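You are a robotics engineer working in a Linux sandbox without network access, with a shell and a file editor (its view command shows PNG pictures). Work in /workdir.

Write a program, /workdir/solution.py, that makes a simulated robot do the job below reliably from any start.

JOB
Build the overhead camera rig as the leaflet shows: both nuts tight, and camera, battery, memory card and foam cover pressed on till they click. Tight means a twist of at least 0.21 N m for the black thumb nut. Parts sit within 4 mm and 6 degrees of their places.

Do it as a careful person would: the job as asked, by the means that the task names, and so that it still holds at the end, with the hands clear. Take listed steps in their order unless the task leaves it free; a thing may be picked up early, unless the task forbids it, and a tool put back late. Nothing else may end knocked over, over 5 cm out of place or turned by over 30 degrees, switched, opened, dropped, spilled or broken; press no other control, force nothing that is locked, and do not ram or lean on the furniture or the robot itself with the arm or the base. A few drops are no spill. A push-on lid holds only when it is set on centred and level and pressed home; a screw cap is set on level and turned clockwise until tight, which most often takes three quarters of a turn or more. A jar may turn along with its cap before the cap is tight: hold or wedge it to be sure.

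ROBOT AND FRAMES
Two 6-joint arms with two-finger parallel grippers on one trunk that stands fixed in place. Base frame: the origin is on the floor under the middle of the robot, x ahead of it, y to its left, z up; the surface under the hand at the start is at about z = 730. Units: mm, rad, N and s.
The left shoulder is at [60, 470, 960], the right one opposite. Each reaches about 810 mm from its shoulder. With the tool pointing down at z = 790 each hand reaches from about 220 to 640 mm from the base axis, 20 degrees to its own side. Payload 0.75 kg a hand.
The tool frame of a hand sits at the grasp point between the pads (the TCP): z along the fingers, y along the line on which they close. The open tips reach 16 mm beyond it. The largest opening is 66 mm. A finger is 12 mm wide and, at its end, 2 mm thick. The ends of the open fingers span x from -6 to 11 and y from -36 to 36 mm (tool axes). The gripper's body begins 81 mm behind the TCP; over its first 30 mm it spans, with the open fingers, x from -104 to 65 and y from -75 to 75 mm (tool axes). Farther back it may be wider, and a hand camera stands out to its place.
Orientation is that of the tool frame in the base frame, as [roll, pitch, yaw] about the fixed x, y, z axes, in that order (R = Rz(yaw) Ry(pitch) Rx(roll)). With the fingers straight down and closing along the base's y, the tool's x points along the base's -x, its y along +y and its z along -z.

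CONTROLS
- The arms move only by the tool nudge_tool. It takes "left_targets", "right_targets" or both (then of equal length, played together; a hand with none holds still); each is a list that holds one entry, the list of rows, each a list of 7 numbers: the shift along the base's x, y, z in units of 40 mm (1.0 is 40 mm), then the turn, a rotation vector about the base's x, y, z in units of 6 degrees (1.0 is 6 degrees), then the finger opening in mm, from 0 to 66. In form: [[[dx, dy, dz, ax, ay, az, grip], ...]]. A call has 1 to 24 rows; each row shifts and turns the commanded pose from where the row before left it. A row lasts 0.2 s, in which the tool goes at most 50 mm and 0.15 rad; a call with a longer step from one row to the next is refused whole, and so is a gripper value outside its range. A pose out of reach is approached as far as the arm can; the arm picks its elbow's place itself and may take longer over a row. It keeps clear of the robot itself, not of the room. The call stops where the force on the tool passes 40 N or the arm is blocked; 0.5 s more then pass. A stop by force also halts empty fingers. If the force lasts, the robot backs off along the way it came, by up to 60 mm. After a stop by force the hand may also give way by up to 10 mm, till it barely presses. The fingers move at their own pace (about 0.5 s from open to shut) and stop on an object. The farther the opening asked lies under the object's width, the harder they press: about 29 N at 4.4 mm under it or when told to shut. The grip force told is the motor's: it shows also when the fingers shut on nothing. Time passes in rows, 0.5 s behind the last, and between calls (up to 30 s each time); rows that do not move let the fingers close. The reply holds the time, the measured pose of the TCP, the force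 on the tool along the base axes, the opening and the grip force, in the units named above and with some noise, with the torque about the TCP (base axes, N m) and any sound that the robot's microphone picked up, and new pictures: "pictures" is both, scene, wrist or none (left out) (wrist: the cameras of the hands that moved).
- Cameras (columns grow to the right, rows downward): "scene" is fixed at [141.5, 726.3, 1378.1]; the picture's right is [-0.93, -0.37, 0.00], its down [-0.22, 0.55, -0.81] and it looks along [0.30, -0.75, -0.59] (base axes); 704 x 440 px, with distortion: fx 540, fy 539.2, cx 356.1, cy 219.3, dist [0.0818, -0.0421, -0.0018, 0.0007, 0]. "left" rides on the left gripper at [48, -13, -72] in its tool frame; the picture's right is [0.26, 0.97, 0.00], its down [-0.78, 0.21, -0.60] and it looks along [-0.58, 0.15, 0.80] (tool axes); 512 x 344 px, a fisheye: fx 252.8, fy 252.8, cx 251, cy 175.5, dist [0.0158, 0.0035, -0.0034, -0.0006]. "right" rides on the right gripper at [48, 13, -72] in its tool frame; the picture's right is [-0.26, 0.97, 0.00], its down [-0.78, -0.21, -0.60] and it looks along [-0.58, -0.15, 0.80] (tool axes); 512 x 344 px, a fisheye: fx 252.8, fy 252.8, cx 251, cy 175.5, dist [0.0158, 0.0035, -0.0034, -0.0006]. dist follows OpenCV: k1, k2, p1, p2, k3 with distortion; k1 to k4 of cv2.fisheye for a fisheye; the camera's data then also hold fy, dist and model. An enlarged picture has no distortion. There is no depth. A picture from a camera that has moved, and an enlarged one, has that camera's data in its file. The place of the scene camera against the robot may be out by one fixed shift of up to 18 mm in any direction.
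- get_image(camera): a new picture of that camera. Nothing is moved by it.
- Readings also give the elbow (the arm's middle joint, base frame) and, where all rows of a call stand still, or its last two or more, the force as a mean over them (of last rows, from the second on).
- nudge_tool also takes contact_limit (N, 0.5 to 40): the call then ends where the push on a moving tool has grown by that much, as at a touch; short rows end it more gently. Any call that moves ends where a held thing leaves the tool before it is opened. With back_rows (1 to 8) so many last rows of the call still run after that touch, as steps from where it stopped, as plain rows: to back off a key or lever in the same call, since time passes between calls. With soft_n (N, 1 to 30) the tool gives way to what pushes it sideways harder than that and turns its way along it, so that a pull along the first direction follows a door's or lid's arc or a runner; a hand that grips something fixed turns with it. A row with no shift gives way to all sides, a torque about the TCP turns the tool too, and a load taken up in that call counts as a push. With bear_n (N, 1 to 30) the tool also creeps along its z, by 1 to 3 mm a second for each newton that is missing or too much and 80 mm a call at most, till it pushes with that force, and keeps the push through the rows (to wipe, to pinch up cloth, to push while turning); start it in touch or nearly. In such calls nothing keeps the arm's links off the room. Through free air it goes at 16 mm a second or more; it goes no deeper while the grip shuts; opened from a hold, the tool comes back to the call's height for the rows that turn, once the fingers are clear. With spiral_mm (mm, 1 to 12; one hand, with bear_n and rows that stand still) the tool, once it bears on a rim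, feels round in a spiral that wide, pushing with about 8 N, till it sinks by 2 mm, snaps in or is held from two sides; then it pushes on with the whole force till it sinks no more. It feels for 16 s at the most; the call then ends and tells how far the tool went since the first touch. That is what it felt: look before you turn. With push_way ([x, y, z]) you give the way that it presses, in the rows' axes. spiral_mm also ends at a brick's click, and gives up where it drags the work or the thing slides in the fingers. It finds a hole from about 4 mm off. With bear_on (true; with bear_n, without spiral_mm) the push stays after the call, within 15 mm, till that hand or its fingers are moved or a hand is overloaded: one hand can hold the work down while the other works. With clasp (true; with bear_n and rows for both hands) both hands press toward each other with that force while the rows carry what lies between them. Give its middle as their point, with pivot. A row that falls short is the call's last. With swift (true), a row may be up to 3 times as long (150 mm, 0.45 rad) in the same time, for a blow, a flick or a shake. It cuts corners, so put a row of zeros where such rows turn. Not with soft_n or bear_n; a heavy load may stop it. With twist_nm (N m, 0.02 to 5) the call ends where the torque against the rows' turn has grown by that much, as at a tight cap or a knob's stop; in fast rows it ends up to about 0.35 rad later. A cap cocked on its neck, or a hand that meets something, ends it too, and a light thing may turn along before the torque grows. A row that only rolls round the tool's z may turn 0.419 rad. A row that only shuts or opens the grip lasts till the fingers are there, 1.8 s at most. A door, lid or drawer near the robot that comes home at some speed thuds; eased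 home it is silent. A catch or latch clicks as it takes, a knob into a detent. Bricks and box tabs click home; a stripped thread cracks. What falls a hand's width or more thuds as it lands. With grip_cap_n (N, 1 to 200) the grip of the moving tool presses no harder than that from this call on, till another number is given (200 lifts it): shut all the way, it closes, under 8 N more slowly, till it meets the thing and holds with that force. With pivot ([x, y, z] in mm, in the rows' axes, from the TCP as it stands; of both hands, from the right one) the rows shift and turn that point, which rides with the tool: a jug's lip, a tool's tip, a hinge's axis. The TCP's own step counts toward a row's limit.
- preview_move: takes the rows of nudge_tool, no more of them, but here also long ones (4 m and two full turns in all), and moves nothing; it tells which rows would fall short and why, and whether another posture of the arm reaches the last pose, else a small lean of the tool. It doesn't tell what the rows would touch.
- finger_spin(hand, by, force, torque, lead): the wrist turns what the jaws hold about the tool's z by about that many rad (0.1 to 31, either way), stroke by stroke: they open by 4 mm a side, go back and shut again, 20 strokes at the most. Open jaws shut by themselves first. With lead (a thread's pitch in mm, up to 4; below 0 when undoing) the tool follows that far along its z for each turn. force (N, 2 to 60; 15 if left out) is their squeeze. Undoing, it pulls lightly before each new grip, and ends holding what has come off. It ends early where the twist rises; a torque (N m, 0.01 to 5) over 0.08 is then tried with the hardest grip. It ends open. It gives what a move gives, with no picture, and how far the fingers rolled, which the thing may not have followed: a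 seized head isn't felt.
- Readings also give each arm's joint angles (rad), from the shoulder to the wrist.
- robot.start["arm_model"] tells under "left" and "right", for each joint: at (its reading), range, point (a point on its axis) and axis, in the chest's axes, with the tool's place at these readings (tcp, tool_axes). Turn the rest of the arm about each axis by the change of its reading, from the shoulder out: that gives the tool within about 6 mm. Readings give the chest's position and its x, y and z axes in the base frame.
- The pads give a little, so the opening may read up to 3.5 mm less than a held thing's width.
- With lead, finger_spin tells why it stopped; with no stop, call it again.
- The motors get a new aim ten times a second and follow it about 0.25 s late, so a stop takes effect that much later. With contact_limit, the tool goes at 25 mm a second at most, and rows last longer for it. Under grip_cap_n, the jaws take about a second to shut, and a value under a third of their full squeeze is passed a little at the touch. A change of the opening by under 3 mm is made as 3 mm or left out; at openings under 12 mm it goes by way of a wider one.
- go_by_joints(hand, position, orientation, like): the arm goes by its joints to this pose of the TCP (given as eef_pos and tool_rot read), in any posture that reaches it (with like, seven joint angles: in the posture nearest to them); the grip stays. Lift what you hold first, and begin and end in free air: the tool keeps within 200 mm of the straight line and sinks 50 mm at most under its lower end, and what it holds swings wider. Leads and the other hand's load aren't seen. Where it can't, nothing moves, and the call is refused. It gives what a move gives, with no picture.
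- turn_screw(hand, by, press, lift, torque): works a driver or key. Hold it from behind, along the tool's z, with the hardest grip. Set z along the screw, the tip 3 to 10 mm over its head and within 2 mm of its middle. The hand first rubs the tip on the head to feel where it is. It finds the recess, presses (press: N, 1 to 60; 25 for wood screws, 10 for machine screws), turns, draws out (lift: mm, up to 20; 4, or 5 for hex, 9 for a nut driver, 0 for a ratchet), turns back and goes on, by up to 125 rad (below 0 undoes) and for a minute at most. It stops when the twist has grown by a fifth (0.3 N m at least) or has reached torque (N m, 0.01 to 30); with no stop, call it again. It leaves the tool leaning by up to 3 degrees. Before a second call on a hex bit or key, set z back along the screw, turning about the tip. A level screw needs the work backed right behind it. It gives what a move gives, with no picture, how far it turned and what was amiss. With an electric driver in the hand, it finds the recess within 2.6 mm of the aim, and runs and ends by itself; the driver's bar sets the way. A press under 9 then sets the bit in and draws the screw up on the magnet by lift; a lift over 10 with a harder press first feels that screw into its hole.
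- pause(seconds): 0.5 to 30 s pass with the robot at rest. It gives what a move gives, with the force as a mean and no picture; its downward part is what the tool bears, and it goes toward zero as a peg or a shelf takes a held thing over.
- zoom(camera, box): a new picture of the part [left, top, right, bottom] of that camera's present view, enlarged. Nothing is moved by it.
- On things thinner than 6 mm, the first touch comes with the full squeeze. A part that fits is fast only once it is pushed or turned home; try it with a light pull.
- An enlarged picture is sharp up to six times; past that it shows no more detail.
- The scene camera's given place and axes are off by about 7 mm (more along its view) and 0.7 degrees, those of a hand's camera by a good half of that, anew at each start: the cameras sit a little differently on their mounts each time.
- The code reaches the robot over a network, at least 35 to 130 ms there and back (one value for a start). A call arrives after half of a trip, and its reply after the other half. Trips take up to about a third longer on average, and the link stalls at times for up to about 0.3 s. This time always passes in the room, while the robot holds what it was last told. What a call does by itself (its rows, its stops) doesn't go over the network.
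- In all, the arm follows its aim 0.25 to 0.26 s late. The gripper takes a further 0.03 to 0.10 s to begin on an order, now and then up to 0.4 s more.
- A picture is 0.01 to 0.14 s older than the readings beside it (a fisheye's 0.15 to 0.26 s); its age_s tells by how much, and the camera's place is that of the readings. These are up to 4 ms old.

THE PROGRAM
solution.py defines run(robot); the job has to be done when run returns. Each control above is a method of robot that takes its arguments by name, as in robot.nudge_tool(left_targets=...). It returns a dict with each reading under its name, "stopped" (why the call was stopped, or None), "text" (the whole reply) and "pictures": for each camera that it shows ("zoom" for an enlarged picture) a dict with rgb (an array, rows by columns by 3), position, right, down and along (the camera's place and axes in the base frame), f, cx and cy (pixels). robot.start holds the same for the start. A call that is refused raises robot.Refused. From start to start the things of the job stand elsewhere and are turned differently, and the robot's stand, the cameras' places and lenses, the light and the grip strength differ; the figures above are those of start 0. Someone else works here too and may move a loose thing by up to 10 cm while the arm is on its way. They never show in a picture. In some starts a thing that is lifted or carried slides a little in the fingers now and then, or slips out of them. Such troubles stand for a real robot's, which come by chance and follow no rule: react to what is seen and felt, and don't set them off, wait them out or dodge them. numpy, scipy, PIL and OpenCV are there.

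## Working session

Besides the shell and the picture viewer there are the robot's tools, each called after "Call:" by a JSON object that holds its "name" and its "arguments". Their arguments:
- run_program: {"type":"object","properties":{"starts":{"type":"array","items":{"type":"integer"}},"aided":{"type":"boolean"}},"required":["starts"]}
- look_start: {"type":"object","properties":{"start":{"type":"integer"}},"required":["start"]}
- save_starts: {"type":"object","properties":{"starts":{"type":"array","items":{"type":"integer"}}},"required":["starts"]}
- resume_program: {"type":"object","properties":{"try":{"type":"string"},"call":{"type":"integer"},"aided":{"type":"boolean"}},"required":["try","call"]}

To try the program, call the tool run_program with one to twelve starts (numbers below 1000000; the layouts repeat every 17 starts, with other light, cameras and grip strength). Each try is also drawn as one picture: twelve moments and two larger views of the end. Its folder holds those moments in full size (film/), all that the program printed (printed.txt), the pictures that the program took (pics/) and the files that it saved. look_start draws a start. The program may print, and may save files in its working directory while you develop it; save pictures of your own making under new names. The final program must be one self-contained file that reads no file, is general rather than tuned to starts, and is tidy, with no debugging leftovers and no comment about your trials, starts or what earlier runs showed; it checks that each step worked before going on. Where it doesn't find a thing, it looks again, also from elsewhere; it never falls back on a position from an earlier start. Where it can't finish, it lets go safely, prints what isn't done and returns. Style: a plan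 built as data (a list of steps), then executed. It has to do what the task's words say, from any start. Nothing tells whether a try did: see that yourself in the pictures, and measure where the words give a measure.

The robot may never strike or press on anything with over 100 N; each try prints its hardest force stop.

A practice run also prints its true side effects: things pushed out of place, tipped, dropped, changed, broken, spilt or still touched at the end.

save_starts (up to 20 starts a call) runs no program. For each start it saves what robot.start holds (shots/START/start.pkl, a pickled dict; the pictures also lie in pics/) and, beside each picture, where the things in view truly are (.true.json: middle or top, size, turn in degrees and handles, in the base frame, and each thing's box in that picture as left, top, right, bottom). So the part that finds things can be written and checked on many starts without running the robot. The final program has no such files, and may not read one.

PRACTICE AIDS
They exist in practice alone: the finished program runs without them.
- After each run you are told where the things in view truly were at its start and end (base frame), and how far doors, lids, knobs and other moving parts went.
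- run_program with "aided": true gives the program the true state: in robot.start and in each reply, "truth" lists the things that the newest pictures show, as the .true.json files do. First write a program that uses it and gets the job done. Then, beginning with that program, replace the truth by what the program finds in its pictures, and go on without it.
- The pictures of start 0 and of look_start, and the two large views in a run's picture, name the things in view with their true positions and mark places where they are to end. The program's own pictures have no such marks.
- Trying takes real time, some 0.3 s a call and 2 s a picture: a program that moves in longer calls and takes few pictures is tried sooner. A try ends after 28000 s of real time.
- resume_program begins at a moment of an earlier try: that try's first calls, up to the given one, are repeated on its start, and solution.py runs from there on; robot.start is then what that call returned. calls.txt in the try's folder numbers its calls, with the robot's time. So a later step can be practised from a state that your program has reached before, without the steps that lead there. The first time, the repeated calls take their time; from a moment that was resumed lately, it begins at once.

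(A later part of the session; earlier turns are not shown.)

```bash
cd /workdir && cat src/a_geom.py src/b_mesh.py src/c_pic.py
```

```text
import itertools
from collections import namedtuple

import cv2
import numpy as np
from scipy.spatial.transform import Rotation

cv2.setNumThreads(1)


# ---------------------------------------------------------------- poses (4 x 4 matrices, mm)

def pose(p=(0, 0, 0), R=None):
    p = np.asarray(p, float)
    T = np.tile(np.eye(4), p.shape[:-1] + (1, 1))
    T[..., :3, 3] = p
    if R is not None:
        T[..., :3, :3] = R
    return T


def shift(x=0.0, y=0.0, z=0.0):
    return pose(np.stack(np.broadcast_arrays(x, y, z), -1))


def turn(axis, degrees):
    """A turn about the x, y or z axis, or an array of such turns."""
    i = 'xyz'.index(axis)
    j, k = (i + 1) % 3, (i + 2) % 3
    c, s = np.cos(np.radians(degrees)), np.sin(np.radians(degrees))
    T = np.zeros(np.shape(degrees) + (4, 4))
    T[..., i, i] = T[..., 3, 3] = 1
    T[..., j, j], T[..., j, k], T[..., k, j], T[..., k, k] = c, -s, s, c
    return T


def inv(T):
    return np.linalg.inv(T)


def carry(T, points):
    return np.asarray(points, float) @ T[:3, :3].T + T[:3, 3]


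def rotation(vector):
    return cv2.Rodrigues(np.array(vector, float))[0]


def rotvec(R):
    return Rotation.from_matrix(R[:3, :3]).as_rotvec()


def moved(T, d):
    """T shifted by d[:3] and turned about its own origin by the rotation vector d[3:]."""
    return pose(T[:3, 3] + d[:3], rotation(d[3:]) @ T[:3, :3])


def gap(A, B):
    """The six numbers d for which moved(A, d) is B."""
    return np.r_[B[:3, 3] - A[:3, 3], rotvec(B[:3, :3] @ A[:3, :3].T)]


def yaw_of(T):
    return np.degrees(np.arctan2(T[1, 0] - T[0, 1], T[0, 0] + T[1, 1]))


def lean_of(T):
    return np.degrees(np.arccos(np.clip(T[2, 2], -1, 1)))


def upright(T):
    return pose(T[:3, 3]) @ turn('z', yaw_of(T))


def norm(v, axis=None):
    return np.linalg.norm(v, axis=axis)


def unit(v):
    v = np.asarray(v, float)
    return v / (np.linalg.norm(v, axis=-1, keepdims=True) + 1e-12)


SAME = np.eye(4)
DOWN = turn('y', 180)


# ---------------------------------------------------------------- shapes

def rect(sx, sy, z, x=0.0, y=0.0):
    return np.array([(x + a * sx / 2, y + b * sy / 2, z) for a, b in ((1, 1), (-1, 1), (-1, -1), (1, -1))])


def circle(r, z, x=0.0, y=0.0, n=32):
    a = np.arange(n) * 2 * np.pi / n
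    r = r * (1 + (np.pi / n) ** 2 / 3)
    return np.c_[x + r * np.cos(a), y + r * np.sin(a), np.full(n, float(z))]


def box(sx, sy, z0, z1, x=0.0, y=0.0):
    return [rect(0, 0, z0, x, y), rect(sx, sy, z0, x, y), rect(sx, sy, z1, x, y), rect(0, 0, z1, x, y)]


def stack(*levels, x=0.0, y=0.0):
    """Rectangles (sx, sy, z), listed from the bottom up the outside and then down the inside."""
    return [rect(sx, sy, z, x, y) for sx, sy, z in levels]


def lathe(*levels, x=0.0, y=0.0, n=32):
    """Circles (r, z), listed from the bottom up the outside and then down the inside."""
    return [circle(r, z, x, y, n) for r, z in levels]


class Shape:
    """A body made of lofts (lists of rings): its triangles, and sample points on its edges.
    The true outline may stray from it by about rough mm."""

    def __init__(self, *lofts, spacing=1.0, rough=0.2):
        self.lofts, self.rough = [np.array(loft, float) for loft in lofts], rough
        triangles, edges = [], []
        for v in self.lofts:
            w = np.roll(v, -1, 1)
            normal = np.cross(w[1:] - v[:-1], v[1:] - w[:-1])
            normal = unit(normal)
            triangles += [np.stack(t, 2).reshape(-1, 3, 3) for t in ((v[:-1], w[:-1], w[1:]), (v[:-1], w[1:], v[1:]))]
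            before = np.concatenate([normal[-1:] if np.allclose(v[0], v[-1]) else -normal[:1], normal])
            after = np.concatenate([normal, -normal[-1:]])
            last = len(v) - np.allclose(v[0], v[-1])
            edges.append(np.stack([v, w, before, after], 2)[:last].reshape(-1, 4, 3))
            edges.append(np.stack([v[:-1], v[1:], np.roll(normal, 1, 1), normal], 2).reshape(-1, 4, 3))
        t = np.concatenate(triangles)
        self.triangles = t[norm(np.cross(t[:, 1] - t[:, 0], t[:, 2] - t[:, 0]), 1) > 1e-6]
        e = np.concatenate(edges)
        length, bend = norm(e[:, 1] - e[:, 0], 1), (e[:, 2] * e[:, 3]).sum(1)
        keep = (length > 0.3) & (bend < 0.9995)
        e, length, bend = e[keep], length[keep], bend[keep]
        count = np.ceil(length / spacing - 0.013).astype(int)
        k = np.repeat(np.arange(len(e)), count)
        along = (np.arange(len(k)) - np.repeat(np.cumsum(count) - count, count) + 0.5) / count[k]
        self.tangent = unit(e[k, 1] - e[k, 0])
        self.points = e[k, 0] + along[:, None] * (e[k, 1] - e[k, 0])
        self.sides = e[k, 2:]
        self.sharp = bend[k] < 0.88
        corners = self.triangles.reshape(-1, 3)
        self.low, self.high = corners.min(0), corners.max(0)
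        self.centre = (self.low + self.high) / 2
        self.corners = np.array(list(itertools.product(*zip(self.low, self.high))))


def hidden(points, triangles, slack=0.6):
    """Which points lie behind any of the triangles, all in the camera's frame."""
    a, b, c = triangles[:, 0], triangles[:, 1], triangles[:, 2]
    planes = np.stack([np.cross(b, c), np.cross(c, a), np.cross(a, b)])
    volume = (planes[0] * a).sum(1)
    front = volume < -1e-6
    planes = (planes[:, front] / volume[front, None]).astype(np.float32)
    nearer = (points - slack * unit(points)).astype(np.float32)
    u, v, w = (nearer @ p.T for p in planes)
    return ((np.minimum(np.minimum(u, v), w) > 1e-5) & (u + v + w > 1)).any(1)


# ---------------------------------------------------------------- blocks (convex bodies of 8 corners)

BLOCK_FACES = np.array([(0, 2, 1), (0, 3, 2), (4, 5, 6), (4, 6, 7)]
                       + [t for i, j in ((0, 1), (1, 2), (2, 3), (3, 0)) for t in ((i, j, j + 4), (i, j + 4, i + 4))])
BLOCK_EDGES = np.array([(1, -1, -1, 1, 1, -1, -1, 1), (1, 1, -1, -1, 1, 1, -1, -1), (-1, -1, -1, -1, 1, 1, 1, 1)], np.float32)
NO_BLOCKS = np.zeros((0, 8, 3))
FAR = 30.0


def block(sx, sy, z0, z1, x=0.0, y=0.0):
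    return np.r_[rect(sx, sy, z0, x, y), rect(sx, sy, z1, x, y)]


def span(x0, x1, y0, y1, z0, z1):
    return block(x1 - x0, y1 - y0, z0, z1, (x0 + x1) / 2, (y0 + y1) / 2)


def spread_blocks(poses, blocks):
    """The blocks (b, 8, 3) at each of the poses (n, 4, 4), as (n, b, 8, 3)."""
    return blocks @ poses[:, None, :3, :3].swapaxes(-1, -2) + poses[:, None, None, :3, 3]


def clearance(moving, fixed):
    """For each set of moving blocks a lower bound, FAR at most, of its distance from the fixed ones."""
    moving, fixed = moving.astype(np.float32), fixed.astype(np.float32)
    result = np.full(len(moving), FAR, np.float32)
    if not len(moving) or not len(fixed):
        return result
    low, high, bottom, top = moving.min(2), moving.max(2), fixed.min(1), fixed.max(1)
    apart = np.full(low.shape[:2] + (len(fixed),), -np.inf, np.float32)
    for c in range(3):
        apart = np.maximum(apart, np.maximum(low[:, :, None, c] - top[:, c], bottom[:, c] - high[:, :, None, c]))
    pairs = np.argwhere(apart < FAR)
    for first in range(0, len(pairs), 8000):
        i, j, k = pairs[first:first + 8000].T
        a, b = moving[i, j], fixed[k]
        edges = np.concatenate([BLOCK_EDGES @ a, BLOCK_EDGES @ b], 1)
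        one, other = np.triu_indices(6, 1)
        axes = np.cross(edges[:, one], edges[:, other])
        axes /= np.sqrt((axes ** 2).sum(2, keepdims=True)) + 1e-3
        along = np.ascontiguousarray((np.concatenate([a, b], 1) @ axes.swapaxes(1, 2)).swapaxes(0, 1))
        pa, pb = along[:8], along[8:]
        parted = np.maximum(pa.min(0) - pb.max(0), pb.min(0) - pa.max(0)).max(1)
        np.minimum.at(result, i, np.maximum(parted, apart[i, j, k]))
    return result


# ---------------------------------------------------------------- fitting shapes to pictures

FAINT_EDGE = 2.0
GAMMA = 2.2
DIRECTIONS = 8
# Ranges of hue and saturation (of 256) and of brightness (per cent of the picture's white).
COLOURS = {'blue': ((135, 175), (58, 300), (25, 200)), 'red': ((-14, 12), (90, 300), (12, 200)),
           'orange': ((5, 20), (180, 300), (20, 200)), 'yellow': ((23, 40), (180, 300), (25, 200)),
           'green': ((62, 122), (70, 300), (10, 200)), 'brown': ((10, 25), (85, 200), (20, 80)),
           'dark': ((-99, 300), (-99, 110), (-99, 60)), 'grey': ((-99, 300), (-99, 85), (-99, 75)),
           'pale': ((-99, 300), (-99, 150), (25, 200))}
NOISE = np.random.default_rng(0).standard_normal((1200, 6))

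# A fitted pose, the share of its outline that lies on edges, the points of that outline, and what
# the picture alone says of the pose: the information matrix and the gradient of its likelihood.
Fit = namedtuple('Fit', 'T score points information pull', defaults=(0.0, (), None, None))


def clearness(step):
    return step ** 2 / (step ** 2 + FAINT_EDGE ** 2)


class Picture:
    """An undistorted picture. Poses here are in the camera's frame: x right, y down, z along."""

    def __init__(self, data):
        self.rgb = np.ascontiguousarray(data['rgb'])
        self.f, self.middle = data['f'], np.array([data['cx'], data['cy']])
        self.size = np.array(self.rgb.shape[1::-1])
        self.tone = cv2.GaussianBlur(np.sqrt(self.rgb.astype(np.float32) + 12) * 16, (0, 0), 0.8)
        self.light = cv2.GaussianBlur((self.rgb / np.float32(255)) ** GAMMA, (0, 0), 0.7)
        self.screens = np.zeros((0, 3, 3))
        self.maps = None

    def project(self, points):
        return self.f * points[..., :2] / np.maximum(points[..., 2:], 1.0) + self.middle

    def rays(self, pixels):
        xy = (np.asarray(pixels, float) - self.middle) / self.f
        return np.concatenate([xy, np.ones_like(xy[..., :1])], -1)

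    def inside(self, pixels, margin=3):
        return ((pixels > margin) & (pixels < self.size - 1 - margin)).all(-1)

    def sample(self, image, pixels):
        flat = pixels.reshape(len(pixels), -1, 2).astype(np.float32)
        values = cv2.remap(image, flat, None, cv2.INTER_LINEAR, borderMode=cv2.BORDER_REPLICATE)
        return values.reshape(pixels.shape[:-1] + image.shape[2:])

    def tint(self, colour):
        """How well each pixel has the colour, from 0 to 1. Pale things count only where they show edges."""
        hsv = cv2.cvtColor(cv2.GaussianBlur(self.rgb, (0, 0), 1), cv2.COLOR_RGB2HSV_FULL).astype(np.float32)
        hsv[..., 0] = (hsv[..., 0] + 40) % 256 - 40
        hsv[..., 2] *= 100 / np.percentile(hsv[::4, ::4, 2], 93)
        low, high = np.float32(COLOURS[colour]).T
        tint = np.clip(0.5 + np.minimum(hsv - low, high - hsv) / np.float32((4, 30, 20)), 0, 1).min(2)
        if colour == 'pale':
            tint *= np.clip(cv2.morphologyEx(self.tone, cv2.MORPH_GRADIENT, np.ones((7, 7))).max(2) / 15 - 0.5, 0, 1)
        return tint

    def tab_bonus(self, kind, T):
        """What a pose gains if the picture is red where the part then has its red tab."""
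        return 0.0 if kind.tab is None else 0.2 * self.sample(self.tint('red'), self.project(carry(T, [kind.tab])))[0]

    def cover(self, solids, grow=0):
        """The pixels that convex bodies, given by their corners, cover."""
        mask = np.zeros(self.size[::-1], np.uint8)
        for corners in np.clip(self.project(solids[solids[..., 2].max(1) > 5]), -3e4, 3e4).round().astype(np.int32):
            cv2.fillConvexPoly(mask, cv2.convexHull(corners), 1)
        return cv2.dilate(mask, None, iterations=grow) > 0

    def outline(self, shape, T, most=500, screened=True):
        """Indices of the shape's edge points that show in the picture."""
        eye = inv(T)[:3, 3]
        facing = np.einsum('nij,nj->ni', shape.sides, unit(eye - shape.points))
        front = facing > 0
        edge = (front[:, 0] != front[:, 1]) | (shape.sharp & (facing.min(1) > 0.03))
        points = carry(T, shape.points)
        k = np.flatnonzero(edge & (points[:, 2] > 15) & self.inside(self.project(points)))
        if len(k) > 2 * most:
            k = k[np.linspace(0, len(k) - 1, 2 * most).astype(int)]
        k = k[~hidden(points[k], carry(T, shape.triangles))]
        if screened and len(self.screens):
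            k = k[~hidden(points[k], self.screens, 1.5)]
        return k[np.linspace(0, len(k) - 1, min(most, len(k))).astype(int)]

    def linearise(self, shape, T, k):
        """Pixels and normals of edge points, and how far they move across their edge as T moves."""
        P, along = carry(T, shape.points[k]), shape.tangent[k] @ T[:3, :3].T
        plane = np.cross(P, along)
        plane /= norm(plane[:, :2], 1)[:, None] + 1e-9
        pull = plane * (self.f / P[:, 2:])
        return self.project(P), plane[:, :2], np.c_[pull, np.cross(P - T[:3, 3], pull)]

    def profiles(self, pixels, normals, reach):
        """Across each edge, at whole pixels from -reach to reach: where an edge lies, and how clear it is."""
        steps = np.arange(-reach - 2, reach + 3)[None, :, None, None]
        aside = np.array([-2.0, 0, 2])[None, None, :, None]
        n = normals[:, None, None]
        light = self.sample(self.light, pixels[:, None, None] + steps * n + aside * n[..., ::-1] * (1, -1)).mean(2)
        tone = np.sqrt(255 * light ** (1 / GAMMA) + 12) * 16
        g = norm(light[:, 2:] - light[:, :-2], 2)
        left, mid, right = g[:, :-2], g[:, 1:-1], g[:, 2:]
        offset = np.arange(-reach, reach + 1) + np.clip(
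            (right - left) / (2 * np.maximum(2 * mid - left - right, 1e-9)), -0.5, 0.5)
        step = norm(tone[:, 3:-1] - tone[:, 1:-3], 2) / 2
        return offset, step * ((mid >= left) & (mid >= right))

    def edges_near(self, pixels, normals, reach):
        """For each point the offset of the likeliest edge within reach, and how clear it is (0 to 1)."""
        offset, step = self.profiles(pixels, normals, int(np.ceil(reach)))
        clear = clearness(step)
        best = np.argmax(clear * step ** 0.25 * np.exp(-(offset / reach) ** 2), 1)
        rows = np.arange(len(step))
        return offset[rows, best], clear[rows, best]

    def edge_maps(self):
        """At half size, for each direction: how near each pixel is to an edge of that direction."""
        if self.maps is None:
            small = cv2.resize(self.tone, None, fx=0.5, fy=0.5, interpolation=cv2.INTER_AREA)
            gx, gy = (cv2.Sobel(small, -1, *order, scale=1 / 8) for order in ((1, 0), (0, 1)))
            xx, xy, yy = (cv2.transform(p, np.ones((1, 3))) for p in (gx * gx, gx * gy, gy * gy))
            total = xx + yy
            self.maps = []
            for a in np.arange(DIRECTIONS) * np.pi / DIRECTIONS:
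                step = (round(np.sin(a)), round(np.cos(a)))
                ridge = (total >= np.roll(total, step, (0, 1))) & (total >= np.roll(total, (-step[0], -step[1]), (0, 1)))
                match = ((xx - yy) * np.float32(np.cos(2 * a)) + xy * np.float32(2 * np.sin(2 * a))) / (total + 2 * FAINT_EDGE ** 2)
                self.maps.append(cv2.GaussianBlur(cv2.dilate(np.maximum(match, 0) ** 2 * ridge, None), (0, 0), 0.8))
        return self.maps

    def slide(self, shape, T, reach, count=3):
        """The best few poses, with their scores, that T takes when its outline slides over the picture."""
        k = self.outline(shape, T, 130)
        if len(k) < 12:
            return []
        pixels, normals, _ = self.linearise(shape, T, k)
        way = np.round(np.arctan2(normals[:, 1], normals[:, 0]) / np.pi * DIRECTIONS).astype(int) % DIRECTIONS
        r, maps = int(reach / 2) + 1, self.edge_maps()
        height, width = maps[0].shape
        total = np.zeros((2 * r + 1, 2 * r + 1), np.float32)
        for (u, v), i in zip(np.round(pixels / 2 - 0.25).astype(int), way):
            top, left = max(v - r, 0), max(u - r, 0)
            patch = maps[i][top:min(v + r + 1, height), left:min(u + r + 1, width)]
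            total[top - v + r:top - v + r + patch.shape[0], left - u + r:left - u + r + patch.shape[1]] += patch
        far = np.hypot(*np.mgrid[-r:r + 1, -r:r + 1]) / r
        total = total / len(k) - 0.06 * far ** 2
        peaks = np.argwhere(total >= cv2.dilate(total, np.ones((5, 5), np.uint8)))
        peaks = peaks[np.argsort(-total[peaks[:, 0], peaks[:, 1]])[:count]]
        step = 2 * carry(T, shape.points[k])[:, 2].mean() / self.f
        found = []
        for v, u in peaks:
            found.append((total[v, u], shift((u - r) * step, (v - r) * step) @ T))
        return found

    def settle(self, shape, T, prior, spread, reach):
        """Improve T by random trials and then by least squares; spread is the covariance of the prior pose."""
        weight = np.linalg.inv(spread)
        k = self.outline(shape, T, 350)
        if len(k) < 12:
            return Fit(T)
        slack = max(1.0, shape.rough * self.f / carry(T, shape.points[k])[:, 2].mean() / 0.9)
        if reach > 3:
            pixels, normals, J = self.linearise(shape, T, k[::2])
            clear = clearness(self.profiles(pixels, normals, int(reach))[1])
            place = np.arange(-int(reach), int(reach) + 1)
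            fine = np.arange(-2 * int(reach) - 6, 2 * int(reach) + 7) / 2
            start, mean = gap(prior, T), np.zeros(6)
            cover = np.linalg.inv(weight + J.T @ J / len(J) / (reach / 3.5) ** 2)
            for blur in np.maximum((1.8, 1.4, 1.1, 0.9), 0.9 * slack):
                table = (clear[:, None, :] * np.exp(-0.5 * ((fine[:, None] - place) / blur) ** 2)).max(2)
                trials = mean + NOISE @ np.linalg.cholesky(cover).T
                trials[0] = mean
                index = np.clip(np.rint(2 * (trials @ J.T) - 2 * fine[0]), 0, len(fine) - 1).astype(np.intp)
                off = trials + start
                score = table.ravel()[index + np.arange(len(J)) * len(fine)].mean(1) - 0.004 * ((off @ weight) * off).sum(1)
                best = trials[np.argsort(-score)[:40]]
                mean, cover = best[:10].mean(0), 0.25 * cover + np.cov(best.T)
            T = moved(T, mean)
            k = self.outline(shape, T, 450)
            if len(k) < 12:
                return Fit(T)
        for near, tight in slack * np.array([(3, 1.5), (2.5, 1.0), (2, 0.7), (2, 0.6), (2, 0.5)]):
            pixels, normals, J = self.linearise(shape, T, k)
            offset, clear = self.edges_near(pixels, normals, near)
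            start, d = gap(prior, T), np.zeros(6)
            for _ in range(3):
                w = clear / (1 + ((offset - J @ d) / tight) ** 2) ** 2 * min(1.0, 120 / len(k)) / slack ** 2
                information = J.T @ (w[:, None] * J)
                d = np.linalg.solve(information + weight, J.T @ (w * offset) - weight @ start)
            T = moved(T, d)
        match = clear * np.exp(-0.5 * ((offset - J @ d) / 0.9 / slack) ** 2)
        return Fit(T, match.mean(), carry(T, shape.points[k]), information, J.T @ (w * (offset - J @ d)))

    def fit(self, shape, prior, spread, starts=None):
        """The pose of the shape near prior that fits the picture best."""
        k = self.outline(shape, prior, 60)
        if len(k) < 8:
            return Fit(prior)
        J = self.linearise(shape, prior, k)[2]
        reach = float(np.clip(3 * np.sqrt(np.percentile(((J @ spread) * J).sum(1), 80)), 4, 150))
        if starts is None:
            starts = [T for _, T in self.slide(shape, prior, reach)] if reach > 7 else [prior]
        fits = [self.settle(shape, T, prior, spread, min(reach, 10)) for T in starts]
        weight = np.linalg.inv(spread)
        return max(fits, key=lambda fit: fit.score - 0.004 * gap(prior, fit.T) @ weight @ gap(prior, fit.T), default=Fit(prior))


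def spread_of(T, mm, degrees, about=None):
    """Covariance of a pose T that may be off by so much along and about its own axes."""
    R = T[:3, :3]
    A = np.zeros((6, 6))
    A[:3, :3], A[3:, 3:] = R * mm, R * np.radians(degrees)
    if about is not None:
        A[:3, 3:] = np.cross(A[3:, 3:].T, T[:3, 3] - about).T
    return A @ A.T
```

```bash
cd /workdir && cat src/d_parts.py src/e_belief.py
```

```text
# ---------------------------------------------------------------- the kit
# Each part has its origin in the middle of its underside and stands as it does in the finished rig.

TILTS = np.arange(-180, 180, 7.5)
TOWARD_TIP = np.array([0.23, 0, 1])
# Where the fingers meet a part, the heading along which they close, its width there, how poor a grip that is,
# and how far the TCP stays behind that point.
Grip = namedtuple('Grip', 'point across width cost behind', defaults=(0.0, 0.0))


class Kind:
    """A part's outline, the blocks that bound it, its colour, how it may be gripped, how many turns about its upright
    axis leave it alike, the turns by which it may have tumbled, other poses in which it looks much the same,
    where it has a red tab, its weight in N, and the height of the props that it lies on."""

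    def __init__(self, shape, blocks, colour, grips=(), turns=1, tumbles=(), twins=(), tab=None, weight=0.2, props=0):
        self.shape, self.blocks, self.colour = shape, np.array(blocks), colour
        self.twins, self.tab, self.weight = twins, tab, weight
        self.size = shape.high - shape.low
        self.rests = [shift(*-carry(T, shape.centre)[:2], props - carry(T, shape.corners)[:, 2].min()) @ T
                      for T in (SAME, *tumbles)]
        self.alike = turn('z', np.arange(turns) * 360 / turns)
        self.round = turns > 4
        self.rock = np.minimum(60 / np.roll(np.maximum(self.size, np.roll(self.size, 1)), 1), 1.5)
        self.stands = self.size[2] < 2.6 * self.size[:2].min()
        grasps = [(shift(*grip.point) @ turn('z', grip.across - 90 + flip) @ turn('y', -tilt) @ DOWN
                   @ shift(*-grip.behind * TOWARD_TIP), grip.width, grip.cost)
                  for grip in grips for flip in ((0, 180) if turns == 1 else (0,)) for tilt in TILTS]
        self.grasps, self.widths, self.costs = (np.array([g[i] for g in grasps]) for i in range(3))

    def standoff(self, grasps, width):
        """For each grasp, how far back the fingertips are clear of the part even if the hand is off to one side."""
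        tips = np.array([span(-5, 10, -width / 2, width / 2, 0, 16)])
        near = [clearance(spread_blocks(grasps @ shift(z=-back), tips), self.blocks) < 6 for back in (36, 46, 56)]
        return 36 + 10 * np.sum(near, 0)


def mark(sx, sy, z, x=0.0, y=0.0):
    """The outline of a flat rectangle on a level face."""
    return stack((sx, sy, z + 0.02), (sx - 0.02, sy - 0.02, z + 0.02), x=x, y=y)


def ring(r, z, y=0.0, n=32):
    """The outline of a flat circle on a level face."""
    return lathe((r, z + 0.02), (r - 0.01, z + 0.02), y=y, n=n)


SIDES = (1, -1)
ON_FACE, ON_BACK, ON_SIDE, ON_FLANK, ON_HEAD = turn('y', 90), turn('y', -90), turn('x', 90), turn('x', -90), turn('x', 180)
POST_Y, POST_LENGTH = 150, 190

BOARD = Kind(Shape(box(380, 780, -12, 0), spacing=5),
             [block(380, 780, -12, 0), block(8, 100, 0, 14, -95)] + [block(56, 16, 0, 14, -95, s * 124) for s in SIDES], 'cream')

FOOT = Kind(
    Shape(box(122.7, 343.2, 0, 10),
          *[stack((36, 36, 10), (36, 36, 55), (21, 21, 55), (21, 21, 10), y=s * POST_Y) for s in SIDES],
          lathe((45.75, 10.01), (42.75, 10.01), n=48), box(30, 3, 10, 10.01), box(3, 30, 10, 10.01), spacing=1.5),
    [block(124, 344, 0, 10)] + [block(36, 36, 10, 55, y=s * POST_Y) for s in SIDES], 'dark',
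    [Grip((0, POST_Y, 42), across, 36) for across in (0, 90, 180, 270)], turns=2)

POST = Kind(
    Shape(stack((0, 0, 0), (16, 16, 0), (20, 20, 3), (20, 20, 187), (16, 16, 190), (0, 0, 190)),
          lathe((3.8, 190), (3.8, 205), (1.05, 214), (0, 214), n=16)),
    [block(20, 20, 0, 190), block(8, 8, 190, 214)], 'pale',
    [Grip((0, 0, z), 90, 20, abs(z - 120) / 100) for z in (60, 90, 120, 145, 170)], turns=4, tumbles=[ON_SIDE], weight=1.3)

SLEEVE = Kind(
    Shape(stack((30, 30, 0), (30, 30, 36), (21.4, 21.4, 36), (21.4, 21.4, 0), (30, 30, 0))),
    [block(30, 30, 0, 36)], 'red',
    [Grip((0, 0, z), 90, 30, cost) for z, cost in ((20, 0), (25, 0.2))], turns=4, tumbles=[ON_SIDE])

PANEL = Kind(
    Shape(stack((30, 30, 0), (30, 30, 50), (21.35, 21.35, 50), (21.35, 21.35, 0), (30, 30, 0)),
          box(22.85, 58, 0, 50, x=26.4), *[box(8.9, 3.75, 0, 50, x=42.3, y=s * 27.1) for s in SIDES],
          *[box(4.05, 4, 0, 50, x=44.7, y=s * 23.25) for s in SIDES]),
    [block(30, 30, 0, 50), block(23, 58, 0, 50, x=26.4)] + [block(9, 7.5, 0, 50, x=42.3, y=s * 25.2) for s in SIDES], 'dark',
    [Grip((26, 0, z), 90, 58, 0.6) for z in (30, 38)] + [Grip((-3, 0, z), 90, 30, 0.3) for z in (30, 38)],
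    tumbles=[ON_FACE, ON_BACK, ON_SIDE, ON_FLANK], weight=1.1)

DIFFUSER = Kind(
    Shape(stack((0, 0, 0), (1.2, 40, 0), (4, 48, 4), (4, 48, 60), (1.2, 40, 64), (0, 0, 64))),
    [block(4, 48, 0, 64)], 'pale',
    [Grip((0, y, z), 0, 4, abs(y) / 30) for y in (-14, 0, 14) for z in (30, 45, 58)], turns=2, tumbles=[ON_FACE])

MIC_Y = -95
BRIDGE = Kind(
    Shape(box(71.8, 79.1, 0, 7.9), ring(23.6, 7.9), *[box(35.75, 128.4, 0, 7.9, y=s * 103.8) for s in SIDES],
          *[box(53.7, 4, 7.9, 11.5, x=7.65, y=s * 31.5) for s in SIDES], box(5, 59, 7.9, 11.5, x=32),
          lathe((13.5, 7.9), (13.5, 26), (10.4, 26), (10.4, 7.9), y=MIC_Y),
          *[ring(4.95, 7.9, s * POST_Y, 16) for s in SIDES]),
    [span(-36, -24, -39.5, 39.5, 0, 8), span(24, 36, -39.5, 39.5, 0, 11), block(20, 20, 8, 26, y=MIC_Y)]
    + [block(*size, y=s * y) for size, y in (((36, 129, 0, 8), 103.5), ((48, 17, 0, 8), 31), ((48, 4, 8, 11), 31.5)) for s in SIDES],
    'blue', [Grip((-29.3, -2, 4), 0, 13.5, cost, behind) for behind, cost in ((4, 0), (8, 0.3), (11, 0.8))],
    weight=3.2, props=14)

NUT = Kind(
    Shape(lathe((4.3, 0), (8.2, 0), (8.2, 4.9), (13.3, 4.9), (14.7, 5.6), (14.7, 15), (13.55, 16), (4.3, 16), (4.3, 0)), rough=0.4),
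    [block(15, 15, 0, 5), block(27, 27, 5, 16)], 'dark',
    [Grip((0, 0, 10.5), 90, 29, cost, behind) for behind, cost in ((2, 0), (5, 0.1), (8, 0.3))],
    turns=24, tumbles=[ON_HEAD, ON_SIDE], twins=[shift(z=16) @ ON_HEAD])

LENS = Kind(
    Shape(box(55.1, 55.1, 46.4, 54.2), lathe((0, 0), (18.2, 0), (20.1, 3.7), (20.1, 46.4)), box(12, 15.5, 46.3, 54.2, x=-33.6),
          lathe((16.85, 54.2), (16.85, 59.7), (15.15, 62), (0, 62)), ring(11.95, 62), rough=0.35),
    [block(37, 37, 0, 46), block(56, 56, 46, 54), block(31, 31, 54, 62), block(12, 16, 46, 54, x=-34)], 'dark',
    [Grip((0, 0, 50.3), 90, 55, cost, behind) for behind, cost in ((12, 0), (15, 0.3))]
    + [Grip((0, s * 17, 50.3), 0, 55, 1.2, 13) for s in SIDES]
    + [Grip((0, 0, 24), across, 40, 1) for across in range(0, 180, 30)],
    tumbles=[ON_FACE, ON_SIDE, ON_FLANK, ON_HEAD], twins=turn('z', (90, 180, 270)), tab=(-34.5, 0, 51), weight=2.2)

CARD_Y, BATTERY_Y = 36, -28.2
CAMERA = Kind(
    Shape(box(55.7, 96, 0, 42), mark(31.8, 5.5, 42, y=CARD_Y), mark(37.85, 19.75, 42, y=BATTERY_Y),
          mark(44.4, 40.3, 42, y=7.2), lathe((17.99, -0.02), (18, -0.02))),
    [block(56, 96, 0, 42)], 'grey',
    [Grip((0, y, z), 0, 56, abs(y) / 30 + (z - 22) / 30, 10) for y in (-16, 0, 16) for z in (22, 30)],
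    tumbles=[ON_FACE, ON_BACK, ON_HEAD], twins=[turn('z', 180), *shift(z=42) @ ON_HEAD @ turn('z', (0, 180))], weight=2.5)

CARD = Kind(
    Shape(box(29.9, 3.8, 0, 38)), [block(30, 4, 0, 38)], 'yellow',
    [Grip((0, 0, z), 90, 4, cost) for z, cost in ((30, 0), (34, 0.2), (38, 0.5))], turns=2, tumbles=[ON_SIDE])

BATTERY = Kind(
    Shape(box(35.9, 17.9, 0, 42)), [block(36, 18, 0, 42)], 'green',
    [Grip((0, 0, z), 90, 18, cost) for z, cost in ((32, 0), (37, 0.2), (41, 0.5))], turns=2, tumbles=[ON_FACE, ON_SIDE])

MIC = Kind(
    Shape(lathe((0, 0), (7, 0), (9, 3), (9, 72.5), (7, 76), (0, 76))), [block(17, 17, 0, 76)], 'pale',
    [Grip((0, 0, z), 90, 18) for z in (48, 60)], turns=24, tumbles=[ON_SIDE])

QUARTER = [(np.sin(a), np.cos(a)) for a in np.radians(np.arange(0, 91, 18))]
FOAM = Kind(
    Shape(lathe((0, 0), *[(15.5 + s, 3.8 - 3.8 * c) for s, c in QUARTER],
                *[(10.9 + 5.6 * c, 28.5 + 6.2 * s) for s, c in QUARTER], (0, 34.7)), rough=0.4),
    [block(30, 30, 0, 35)], 'orange',
    [Grip((0, 0, z), 90, 33, cost) for z, cost in ((19, 0), (24, 0.2))],
    turns=24, tumbles=[ON_SIDE, ON_HEAD], twins=[shift(z=34.7) @ ON_HEAD])

POST_RACK = Kind(Shape(box(60, 132, 0, 28)), [block(60, 132, 0, 28)], 'brown', turns=2)
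DIFFUSER_RACK = Kind(Shape(box(66, 84, 0, 24.5)), [block(66, 84, 0, 24.5)], 'brown', turns=2)
TRAY = Kind(Shape(box(56, 144, 0, 18)), [block(56, 144, 0, 18)], 'brown')

# The kit's racks, where they usually stand on the board, and what they hold.
RACKS = [('post rack', POST_RACK, shift(125, 290), [('post', POST, shift(0, s * 40, 5)) for s in SIDES]),
         ('diffuser rack', DIFFUSER_RACK, shift(-100, 325),
          [('diffuser', DIFFUSER, shift(0, s * 25, 4) @ turn('z', 90)) for s in SIDES]),
         ('tray', TRAY, shift(125, -290), [('microphone', MIC, shift(0, 50, 4)), ('memory card', CARD, shift(0, 0, 6)),
                                           ('battery', BATTERY, shift(0, -50, 8))])]
LOOSE = [('bridge', BRIDGE), ('foot', FOOT), ('camera', CAMERA), ('light panel', PANEL), ('light panel', PANEL),
         ('lens', LENS), ('sleeve', SLEEVE), ('sleeve', SLEEVE), ('foam cover', FOAM), ('nut', NUT), ('nut', NUT)]


# ---------------------------------------------------------------- what is believed: one Kalman filter

class Belief:
    """The joint covariance of all frames; each frame keeps its own estimate."""

    def __init__(self):
        self.frames, self.P = [], np.zeros((0, 0))

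    def add(self, frame, size):
        self.frames.append(frame)
        self.P = np.pad(self.P, (0, size))
        return slice(len(self.P) - size, len(self.P))

    def forget(self, slot):
        self.P[slot], self.P[:, slot] = 0, 0

    def jacobian(self, frame, point):
        """How a point that rides on the frame shifts and turns with each estimated number."""
        J = np.zeros((6, len(self.P)))
        while frame is not None:
            J[:, frame.slot] = frame.effect(point)
            frame = frame.parent
        return J

    def relative(self, thing, viewer, point=None):
        """The same for the thing as seen from the viewer, in the viewer's axes."""
        point = thing.T[:3, 3] if point is None else point
        J = self.jacobian(thing, point) - self.jacobian(viewer, point)
        return (viewer.T[:3, :3].T @ J.reshape(2, 3, -1)).reshape(6, -1)

    def spread(self, thing, viewer, point=None):
        H = self.relative(thing, viewer, point)
        return H @ self.P @ H.T + np.diag([1e-4] * 3 + [1e-8] * 3)

    def update(self, thing, viewer, seen, information, pull, blur):
        """Take in that the thing's pose was seen so; blur is the covariance of what the fit cannot know."""
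        H = self.relative(thing, viewer)
        surprise = gap(inv(viewer.T) @ thing.T, seen)
        PH = self.P @ H.T
        gain = PH @ np.linalg.inv(np.eye(6) + information @ (H @ PH + blur))
        step = gain @ (information @ surprise + pull)
        self.P -= gain @ information @ PH.T
        self.P = (self.P + self.P.T) / 2
        for frame in self.frames:
            frame.correct(step[frame.slot])


class Frame:
    """A frame whose pose in its parent is estimated."""

    def __init__(self, belief, parent=None, local=SAME):
        self.belief, self.parent, self.local = belief, parent, local
        self.slot = belief.add(self, 6)

    @property
    def T(self):
        return self.local if self.parent is None else self.parent.T @ self.local

    def effect(self, point):
        T = self.T
        J = np.zeros((6, 6))
        J[:3, :3] = J[3:, 3:] = T[:3, :3]
        J[:3, 3:] = np.cross(T[:3, :3].T, point - T[:3, 3]).T
        return J

    def correct(self, step):
        self.local = self.local @ moved(SAME, step)

    def doubt(self, mm, degrees, axes=None, about=None):
        """The frame may have moved by so much along and about the given axes (its own if left out)."""
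        T = self.T
        axes = T if axes is None else axes
        own = pose(R=T[:3, :3].T @ axes[:3, :3])
        about = None if about is None else carry(inv(T), about)
        self.belief.P[self.slot, self.slot] += spread_of(own, np.array(mm), np.array(degrees), about)

    def put(self, parent, T, mm, degrees, axes=None, about=None):
        """The frame now rides on the parent and lies at T, give or take so much."""
        self.parent, self.local = parent, T if parent is None else inv(parent.T) @ T
        self.belief.forget(self.slot)
        self.doubt(mm, degrees, axes, about)

    def rides_on(self, frame):
        return self is frame or (isinstance(self.parent, Frame) and self.parent.rides_on(frame)) or self.parent is frame


class Thing(Frame):
    """A part or a rack. known tells whether it has been found, built whether it is in its place in the rig,
    and lift how far it has to rise to come free."""

    lift = 40.0

    def __init__(self, belief, name, kind):
        super().__init__(belief)
        self.name, self.kind = name, kind
        self.known = self.built = False
        self.sightings = 0

    def doubt(self, *how, **where):
        super().doubt(*how, **where)
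        if self.kind.round:
            self.belief.forget(self.slot.stop - 1)

    @property
    def blocks(self):
        return carry(self.T, self.kind.blocks)

    @property
    def centre(self):
        return carry(self.T, self.kind.shape.centre)
```

```bash
cd /workdir && cat src/f_hand.py src/g_cell.py
```

```text
# ---------------------------------------------------------------- the arms

UPPER_ARM, FOREARM, TOOL = np.array([59.55, 0, 300.0]), 300.0, 199.7
STRAIGHT = np.arctan2(UPPER_ARM[0], UPPER_ARM[2])
LOWEST = np.array([-3.0, -1.7, STRAIGHT + 0.12, -2.98, -1.7, -2.98])
HIGHEST = np.array([3.0, 1.15, 2.95, 2.98, 1.95, 2.98])
PLAY = np.array([2.5, 12.5, 7.0, 2.0, 2.5, 2.5]) / 1000
STIFFNESS = np.array([90, 320, 265, 50, 110, 10]) * 1000.0
SLACK = np.array([0.8, 1.2, 1.2, 2.0, 2.0, 2.0]) / 1000
STILL = np.array([0.4, 0.4, 0.6, 1.5, 1.2, 3.0]) / 1000
WIDEST = 66.0

# Sections of a finger (z, x from, x to, inner and outer y beyond half the opening) and the gripper's body.
FINGER = ((-77, -20, 20, 7, 27), (-54, -28, 27, 7, 27), (-32, -19.5, 18.5, 4.5, 24.5), (-8, -10.5, 13.5, 2.2, 13.2),
          (16, -2, 9.5, -0.1, 1.9))
GRIPPER = [span(-22, 22, -79, 79, -106, -75), span(-38, 34, -60, 60, -108, -92), span(-40, 20, -35, 35, -142, -104),
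           span(-108, -38, -30, 30, -145, -97), span(-34, 34, -34, 34, -230, -140)]
UPPER_BLOCKS = np.array([span(-45, 95, -55, 55, 90, 345)])
FORE_BLOCKS = np.array([span(-42, 42, -45, 45, -30, 310)])


def finger_rings(sections, opening, side):
    rings = np.array([[(x1, opening / 2 + outer, z), (x0, opening / 2 + outer, z), (x0, opening / 2 + inner, z),
                       (x1, opening / 2 + inner, z)] for z, x0, x1, inner, outer in sections])
    return rings if side > 0 else (rings * (1, -1, 1))[:, ::-1]


def finger_blocks(opening, thicker=0.0):
    sections = np.array(FINGER) + thicker * np.array([0, -1, 1, -0.5, 1])
    sections[-1, 0] += thicker
    return np.array([np.r_[a, b] for side in SIDES
                     for rings in [finger_rings(sections, opening, side)] for a, b in zip(rings, rings[1:])])


def finger_shape(opening):
    """The outline of the fingers' ends."""
    sections = ((-25, -15.9, 16.27, 4.2, 20.4), (16, -1.34, 8.69, -0.1, 1.62))
    return Shape(*[list(rings) + [np.tile(rings[-1].mean(0), (4, 1))]
                   for rings in (finger_rings(sections, opening, side) for side in SIDES)], spacing=0.5)


def joint_frames(shoulder, q):
    """The frames of the six joints and of the tool, for one set of angles or for many."""
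    a = np.moveaxis(np.degrees(q), -1, 0)
    steps = (pose(shoulder) @ turn('z', a[0]), turn('y', a[1]), pose(UPPER_ARM) @ turn('y', a[2]),
             shift(z=FOREARM) @ turn('z', a[3]), turn('y', a[4]), turn('z', a[5]), shift(z=TOOL))
    return list(itertools.accumulate(steps, np.matmul))


def joint_effect(frames, point):
    """How a point that rides on the tool shifts and turns with each joint."""
    axes = np.array([T[:3, i] for T, i in zip(frames, (2, 1, 1, 2, 1, 2))])
    return np.r_[np.cross(axes, point - np.array([T[:3, 3] for T in frames[:6]])).T, axes.T]


def camera_pose(view):
    return pose(view['position'], Rotation.from_matrix(np.array([view['right'], view['down'], view['along']]).T).as_matrix())


def wrapped(angles):
    return (angles + np.pi) % (2 * np.pi) - np.pi


def solve(shoulder, T):
    """Joint angles for tool poses, with the wrist bent either way: shape (..., 2, 6). Out of reach, the arm is straight."""
    wrist = T[..., :3, 3] - TOOL * T[..., :3, 2] - shoulder
    upper = norm(UPPER_ARM)
    bend = np.arccos(np.clip(((wrist ** 2).sum(-1) - upper ** 2 - FOREARM ** 2) / (2 * upper * FOREARM), -1, 1))
    waist = np.arctan2(wrist[..., 1], wrist[..., 0])
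    lift = (np.arctan2(np.hypot(wrist[..., 0], wrist[..., 1]), wrist[..., 2])
            - np.arctan2(FOREARM * np.sin(bend), upper + FOREARM * np.cos(bend)))
    M = turn('y', -np.degrees(lift + bend)) @ turn('z', -np.degrees(waist)) @ T
    q = np.stack([waist, lift - STRAIGHT, bend + STRAIGHT, np.arctan2(M[..., 1, 2], M[..., 0, 2]),
                  np.arccos(np.clip(M[..., 2, 2], -1, 1)), np.arctan2(M[..., 2, 1], -M[..., 2, 0])], -1)
    return np.stack([q, wrapped(q * (1, 1, 1, 1, -1, 1) + (0, 0, 0, np.pi, 0, np.pi))], -2)


def nearest(both, q):
    """Of the two solutions the one nearer to q, continued past the half turn if that is nearer."""
    both = q + wrapped(both - q)
    second = np.abs(both[..., 1, :] - q).sum(-1) < np.abs(both[..., 0, :] - q).sum(-1)
    return np.where(second[..., None], both[..., 1, :], both[..., 0, :])


def strain(q):
    """How awkward each posture is: infinite where it is out of reach or too near a singular one."""
    bend, wrist = np.maximum(q[..., 2] - STRAIGHT, 0.01), np.maximum(np.abs(q[..., 4]), 0.01)
    room = np.minimum(q - LOWEST, HIGHEST - q)
    cost = 0.5 * (0.5 / bend) ** 3 + 0.5 * (0.35 / wrist) ** 2 + 0.5 * np.exp(-np.abs(room) / 0.12).sum(-1)
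    return np.where((bend > 0.27) & (wrist > 0.18) & (room > 0).all(-1), cost + 0.05 * np.abs(q[..., 3]), np.inf)


def apart(a, b):
    """Roughly how far, in mm, the arm moves between two postures."""
    return norm((a - b) * (500, 500, 400, 160, 220, 110), -1)


class Hand:
    """An arm. Joint angles are those that the motors read; the true ones differ by estimated offsets."""

    parent = None

    def __init__(self, belief, side, start):
        self.belief, self.side, self.sign = belief, side, 1 if side == 'left' else -1
        self.shoulder = np.array([60.0, 470 * self.sign, 960])
        self.slot = belief.add(self, 15)
        self.errors = np.zeros(15)
        belief.P[self.slot, self.slot] = np.diag(np.r_[[0.035] * 6, SLACK, [2.5] * 3] ** 2)
        self.q = None
        self.read(start)
        self.aim, self.grip = self.pose_read, WIDEST
        self.way, self.bias, self.adrift = np.zeros(6), np.zeros(6), True
        self.holds, self.hold, self.way_out = None, None, []
        view = start['pictures'][side]
        self.optics = view['f'], np.array([view['cx'], view['cy']]), np.array(view['dist'])
        self.view_size = np.array(view['rgb'].shape[1::-1])
        self.mount = inv(self.pose_read) @ camera_pose(view)
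        self.camera = Frame(belief, self, self.mount)
        self.camera.doubt(3.5, 0.4)
        self.body = np.array(GRIPPER + [block(25, 30, -97, -71, 53, -13 * self.sign)])

    def read(self, reply):
        self.pose_read = pose(reply[self.side + '_eef_pos'],
                              Rotation.from_euler('xyz', reply[self.side + '_tool_rot']).as_matrix())
        self.opening = reply[self.side + '_gripper_width']
        self.force = np.array(reply.get(self.side + '_mean force', reply[self.side + '_ft_force']))
        self.moment = np.array(reply[self.side + '_moment'])
        self.joints = list(reply[self.side + '_joint angles'])
        told = np.delete(self.joints, 2) * np.array([-self.sign, 1, 1, -self.sign, 1, -self.sign])
        q = nearest(solve(self.shoulder, self.pose_read), told)
        q = q if np.abs(q - told).max() < 0.01 else told
        if self.q is not None:
            self.loosen(np.exp(-np.abs(q - self.q).max() / 0.7))
        self.q = q

    def read_view(self, view):
        """A picture's data tell where the arm has settled."""
        self.pose_read = camera_pose(view) @ inv(self.mount)
        q = nearest(solve(self.shoulder, self.pose_read), self.q)
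        self.q = q if np.abs(q - self.q).max() < 0.03 else self.q

    def loosen(self, keep):
        """The part of the offsets that goes with the posture fades as the arm moves."""
        slack, P = np.arange(6, 12) + self.slot.start, self.belief.P
        self.errors[6:12] *= keep
        P[slack] *= keep
        P[:, slack] *= keep
        P[slack, slack] += (1 - keep ** 2) * SLACK ** 2

    def correct(self, step):
        self.errors = self.errors + step

    def frames(self, q):
        return joint_frames(self.shoulder + self.errors[12:], q + self.errors[:6] + self.errors[6:12])

    def angles(self, T):
        """Both sets of joint readings for true tool poses."""
        return solve(self.shoulder + self.errors[12:], T) - self.errors[:6] - self.errors[6:12]

    @property
    def T(self):
        return self.frames(self.q)[-1]

    def effect(self, point):
        J = joint_effect(self.frames(self.q), point)
        return np.c_[J, J, np.eye(6, 3)]

    def blocks_at(self, qs, opening, load=NO_BLOCKS):
        """The arm's blocks, and those of a load given in the tool's frame, at many joint readings."""
        frames = self.frames(np.reshape(qs, (-1, 6)))
        tool = np.concatenate([finger_blocks(opening), self.body, load])
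        return np.concatenate([spread_blocks(frames[6], tool), spread_blocks(frames[1], UPPER_BLOCKS),
                               spread_blocks(frames[2], FORE_BLOCKS)], 1)

    @property
    def load(self):
        return NO_BLOCKS if self.holds is None else carry(self.holds.local, self.holds.kind.blocks)

    @property
    def gripping(self):
        return self.opening > max(self.hold.width - 7, 0.3 * self.hold.width)

    @property
    def blocks(self):
        return self.blocks_at(self.q, self.opening)[0]

    def pixels(self, points):
        """Where points of the camera's frame show in its fisheye picture."""
        f, middle, k = self.optics
        angle = np.arctan2(norm(points[..., :2], -1), points[..., 2])[..., None]
        return middle + f * angle * np.polyval(np.r_[k[::-1], 1], angle ** 2) * unit(points[..., :2])

    def hides(self, kind, local, width):
        """Whether the fingers hide most of a part, held so, from the hand's own camera."""
        view = inv(self.camera.local)
        fingers = carry(view, finger_blocks(width, 1.2))[:, BLOCK_FACES].reshape(-1, 3, 3)
        return hidden(carry(view @ local, kind.shape.points[::9]), fingers).mean() > 0.62

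    def sag(self, q):
        """How far the command has to lie from a joint's reading to bear the weight of the arm and of its load."""
        frames = joint_frames(self.shoulder, q)
        sag = joint_effect(frames, frames[-1][:3, 3])[2] * np.array([0, 36, 28, 20, 20, 0]) / 1e6
        if self.holds is not None:
            kind = self.holds.kind
            sag += kind.weight * joint_effect(frames, carry(frames[-1] @ self.holds.local, kind.shape.centre))[2] / STIFFNESS
        return sag

    def learn(self, before):
        """After a move through free air: take in the part of the joints' lag that neither weight nor friction explains."""
        lag = nearest(solve(self.shoulder, self.aim), self.q) - self.q - self.sag(self.q) - self.bias
        went = (self.q - before) * self.way > STILL
        self.bias = np.clip(self.bias + 0.35 * (lag - np.where(went, PLAY * self.way, np.clip(lag, -PLAY, PLAY))), -0.04, 0.04)

    def command(self, q, push=None):
        """The pose to command so that the joints go to q in spite of sag and friction, and push with a force at a point."""
        angles = q + self.sag(q) + PLAY * self.way + self.bias
        if push is not None:
            angles += push[0] @ joint_effect(self.frames(q), push[1])[:3] / STIFFNESS
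        angles[2] = max(angles[2], STRAIGHT + 0.06)
        return joint_frames(self.shoulder, angles)[-1]

    def commands(self, qs, start, push=None):
        """Poses to command, one a row, that lead the joints from start through qs."""
        aims = []
        for before, q in zip([start, *qs], qs):
            self.way = np.where(np.abs(q - before) > STILL, np.sign(q - before), 0)
            aims.append(self.command(q, push))
        return aims

    def line(self, goal, pace, start=None):
        """Joint readings, one a row, along the straight line to a true tool pose."""
        q = self.q if start is None else start
        T = self.frames(q)[-1]
        d = gap(T, goal)
        count = int(max(norm(d[:3]) / pace, norm(d[3:]) / 0.141)) + 1
        qs = []
        for k in range(1, count + 1):
            q = nearest(self.angles(moved(T, d * k / count)), q)
            qs.append(q)
        return qs

    def sweep(self, start, goal, pace):
        """Joint readings, one a row, along the straight line in joint space."""
        tools = self.frames(np.linspace(start, goal, 6))[-1]
        steps = np.array([gap(a, b) for a, b in zip(tools, tools[1:])])
        count = int(max(5 * norm(steps[:, :3], 1).max() / pace, 5 * norm(steps[:, 3:], 1).max() / 0.135,
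                        np.abs(goal - start).max() / 0.2)) + 1
        return list(np.linspace(start, goal, count + 1)[1:])


# ---------------------------------------------------------------- moving

class Trouble(Exception):
    """Something did not go as planned; the step is to be tried again from a fresh look."""


class Stopped(Trouble):
    """The robot cut a move short."""


class Lost(Exception):
    """The job cannot go on."""


class Robot:
    """The two arms and the things on the table, and the calls that move the arms."""

    def __init__(self, robot):
        self.robot, self.belief = robot, Belief()
        self.hands = [Hand(self.belief, side, robot.start) for side in ('left', 'right')]
        self.left, self.right = self.hands
        self.things, self.clicked = [], False

    def other(self, hand):
        return self.right if hand is self.left else self.left

    def take(self, reply):
        for hand in self.hands:
            hand.read(reply)
        self.clicked |= 'snap' in reply['text'] or 'click' in reply['text']
        return reply

    def play(self, aims, hold=0, **limits):
        """Command the poses of each hand, one a row, and then keep still for some rows."""
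        count = max(map(len, aims.values()))
        tracks = {hand: [hand.aim, *poses] for hand, poses in aims.items()}
        tracks = {hand: track + track[-1:] * (count + 1 - len(track)) for hand, track in tracks.items()}
        rows = []
        for k in range(count):
            steps = np.array([gap(track[k], track[k + 1]) for track in tracks.values()])
            pieces = int(max(norm(steps[:, :3], 1).max() / 49, norm(steps[:, 3:], 1).max() / 0.148)) + 1
            rows += [steps / pieces] * pieces
        rows = np.array(rows + [np.zeros((len(aims), 6))] * hold)
        rows = np.round(rows / np.r_[[40] * 3, [np.radians(6)] * 3], 7)
        for first in range(0, len(rows), 24):
            reply = self.take(self.robot.nudge_tool(**limits, **{
                hand.side + '_targets': [[[*map(float, row), float(hand.grip)] for row in rows[first:first + 24, i]]]
                for i, hand in enumerate(aims)}))
            if reply['stopped']:
                for hand in aims:
                    self.anchor(hand)
                raise Stopped(reply['stopped'])
        for hand, track in tracks.items():
            hand.aim = track[-1]

    def drive(self, paths, hold=1):
        """Long moves through free air: each hand follows its joint readings, one a row."""
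        for hand in paths:
            if hand.adrift:
                self.anchor(hand)
        self.play({hand: hand.commands(qs, hand.q) for hand, qs in paths.items()}, hold)
        for hand, qs in paths.items():
            if norm(gap(hand.T, hand.frames(qs[-1])[-1])[:3]) > 30 or np.abs(hand.q - qs[-1]).max() > 0.3:
                hand.adrift = True
                raise Trouble('the %s arm did not get where it was sent' % hand.side)
            hand.learn(qs[max(len(qs) - 4, 0)])

    def anchor(self, hand):
        """Give the arm an absolute command to stay where it stands, so that its commanded pose is known."""
        hand.way = np.zeros(6)
        hand.aim = hand.command(hand.q)
        try:
            self.take(self.robot.go_by_joints(hand=hand.side, position=hand.aim[:3, 3].tolist(), like=hand.joints,
                                              orientation=Rotation.from_matrix(hand.aim[:3, :3]).as_euler('xyz').tolist()))
            hand.adrift = False
        except self.robot.Refused:
            hand.adrift = True

    def glide(self, goals, pace=15.0, free=True):
        """Short straight moves to true tool poses."""
        before = {hand: hand.q for hand in goals}
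        self.play({hand: hand.commands(hand.line(goal, pace), hand.q) for hand, goal in goals.items()})
        for hand in goals if free else ():
            hand.learn(before[hand])

    def lead(self, hand, start, goals, pace=8.0, push=None, **limits):
        """Command straight moves on from the posture start, whatever holds the hand back; gives the posture aimed at."""
        qs = []
        for goal in goals:
            qs += hand.line(goal, pace, qs[-1] if qs else start)
        self.play({hand: hand.commands(qs, start, push)}, **limits)
        return qs[-1]

    def set_grip(self, hand, opening, rows=2):
        hand.grip = float(np.clip(opening, 0, WIDEST))
        self.play({hand: []}, rows)
```

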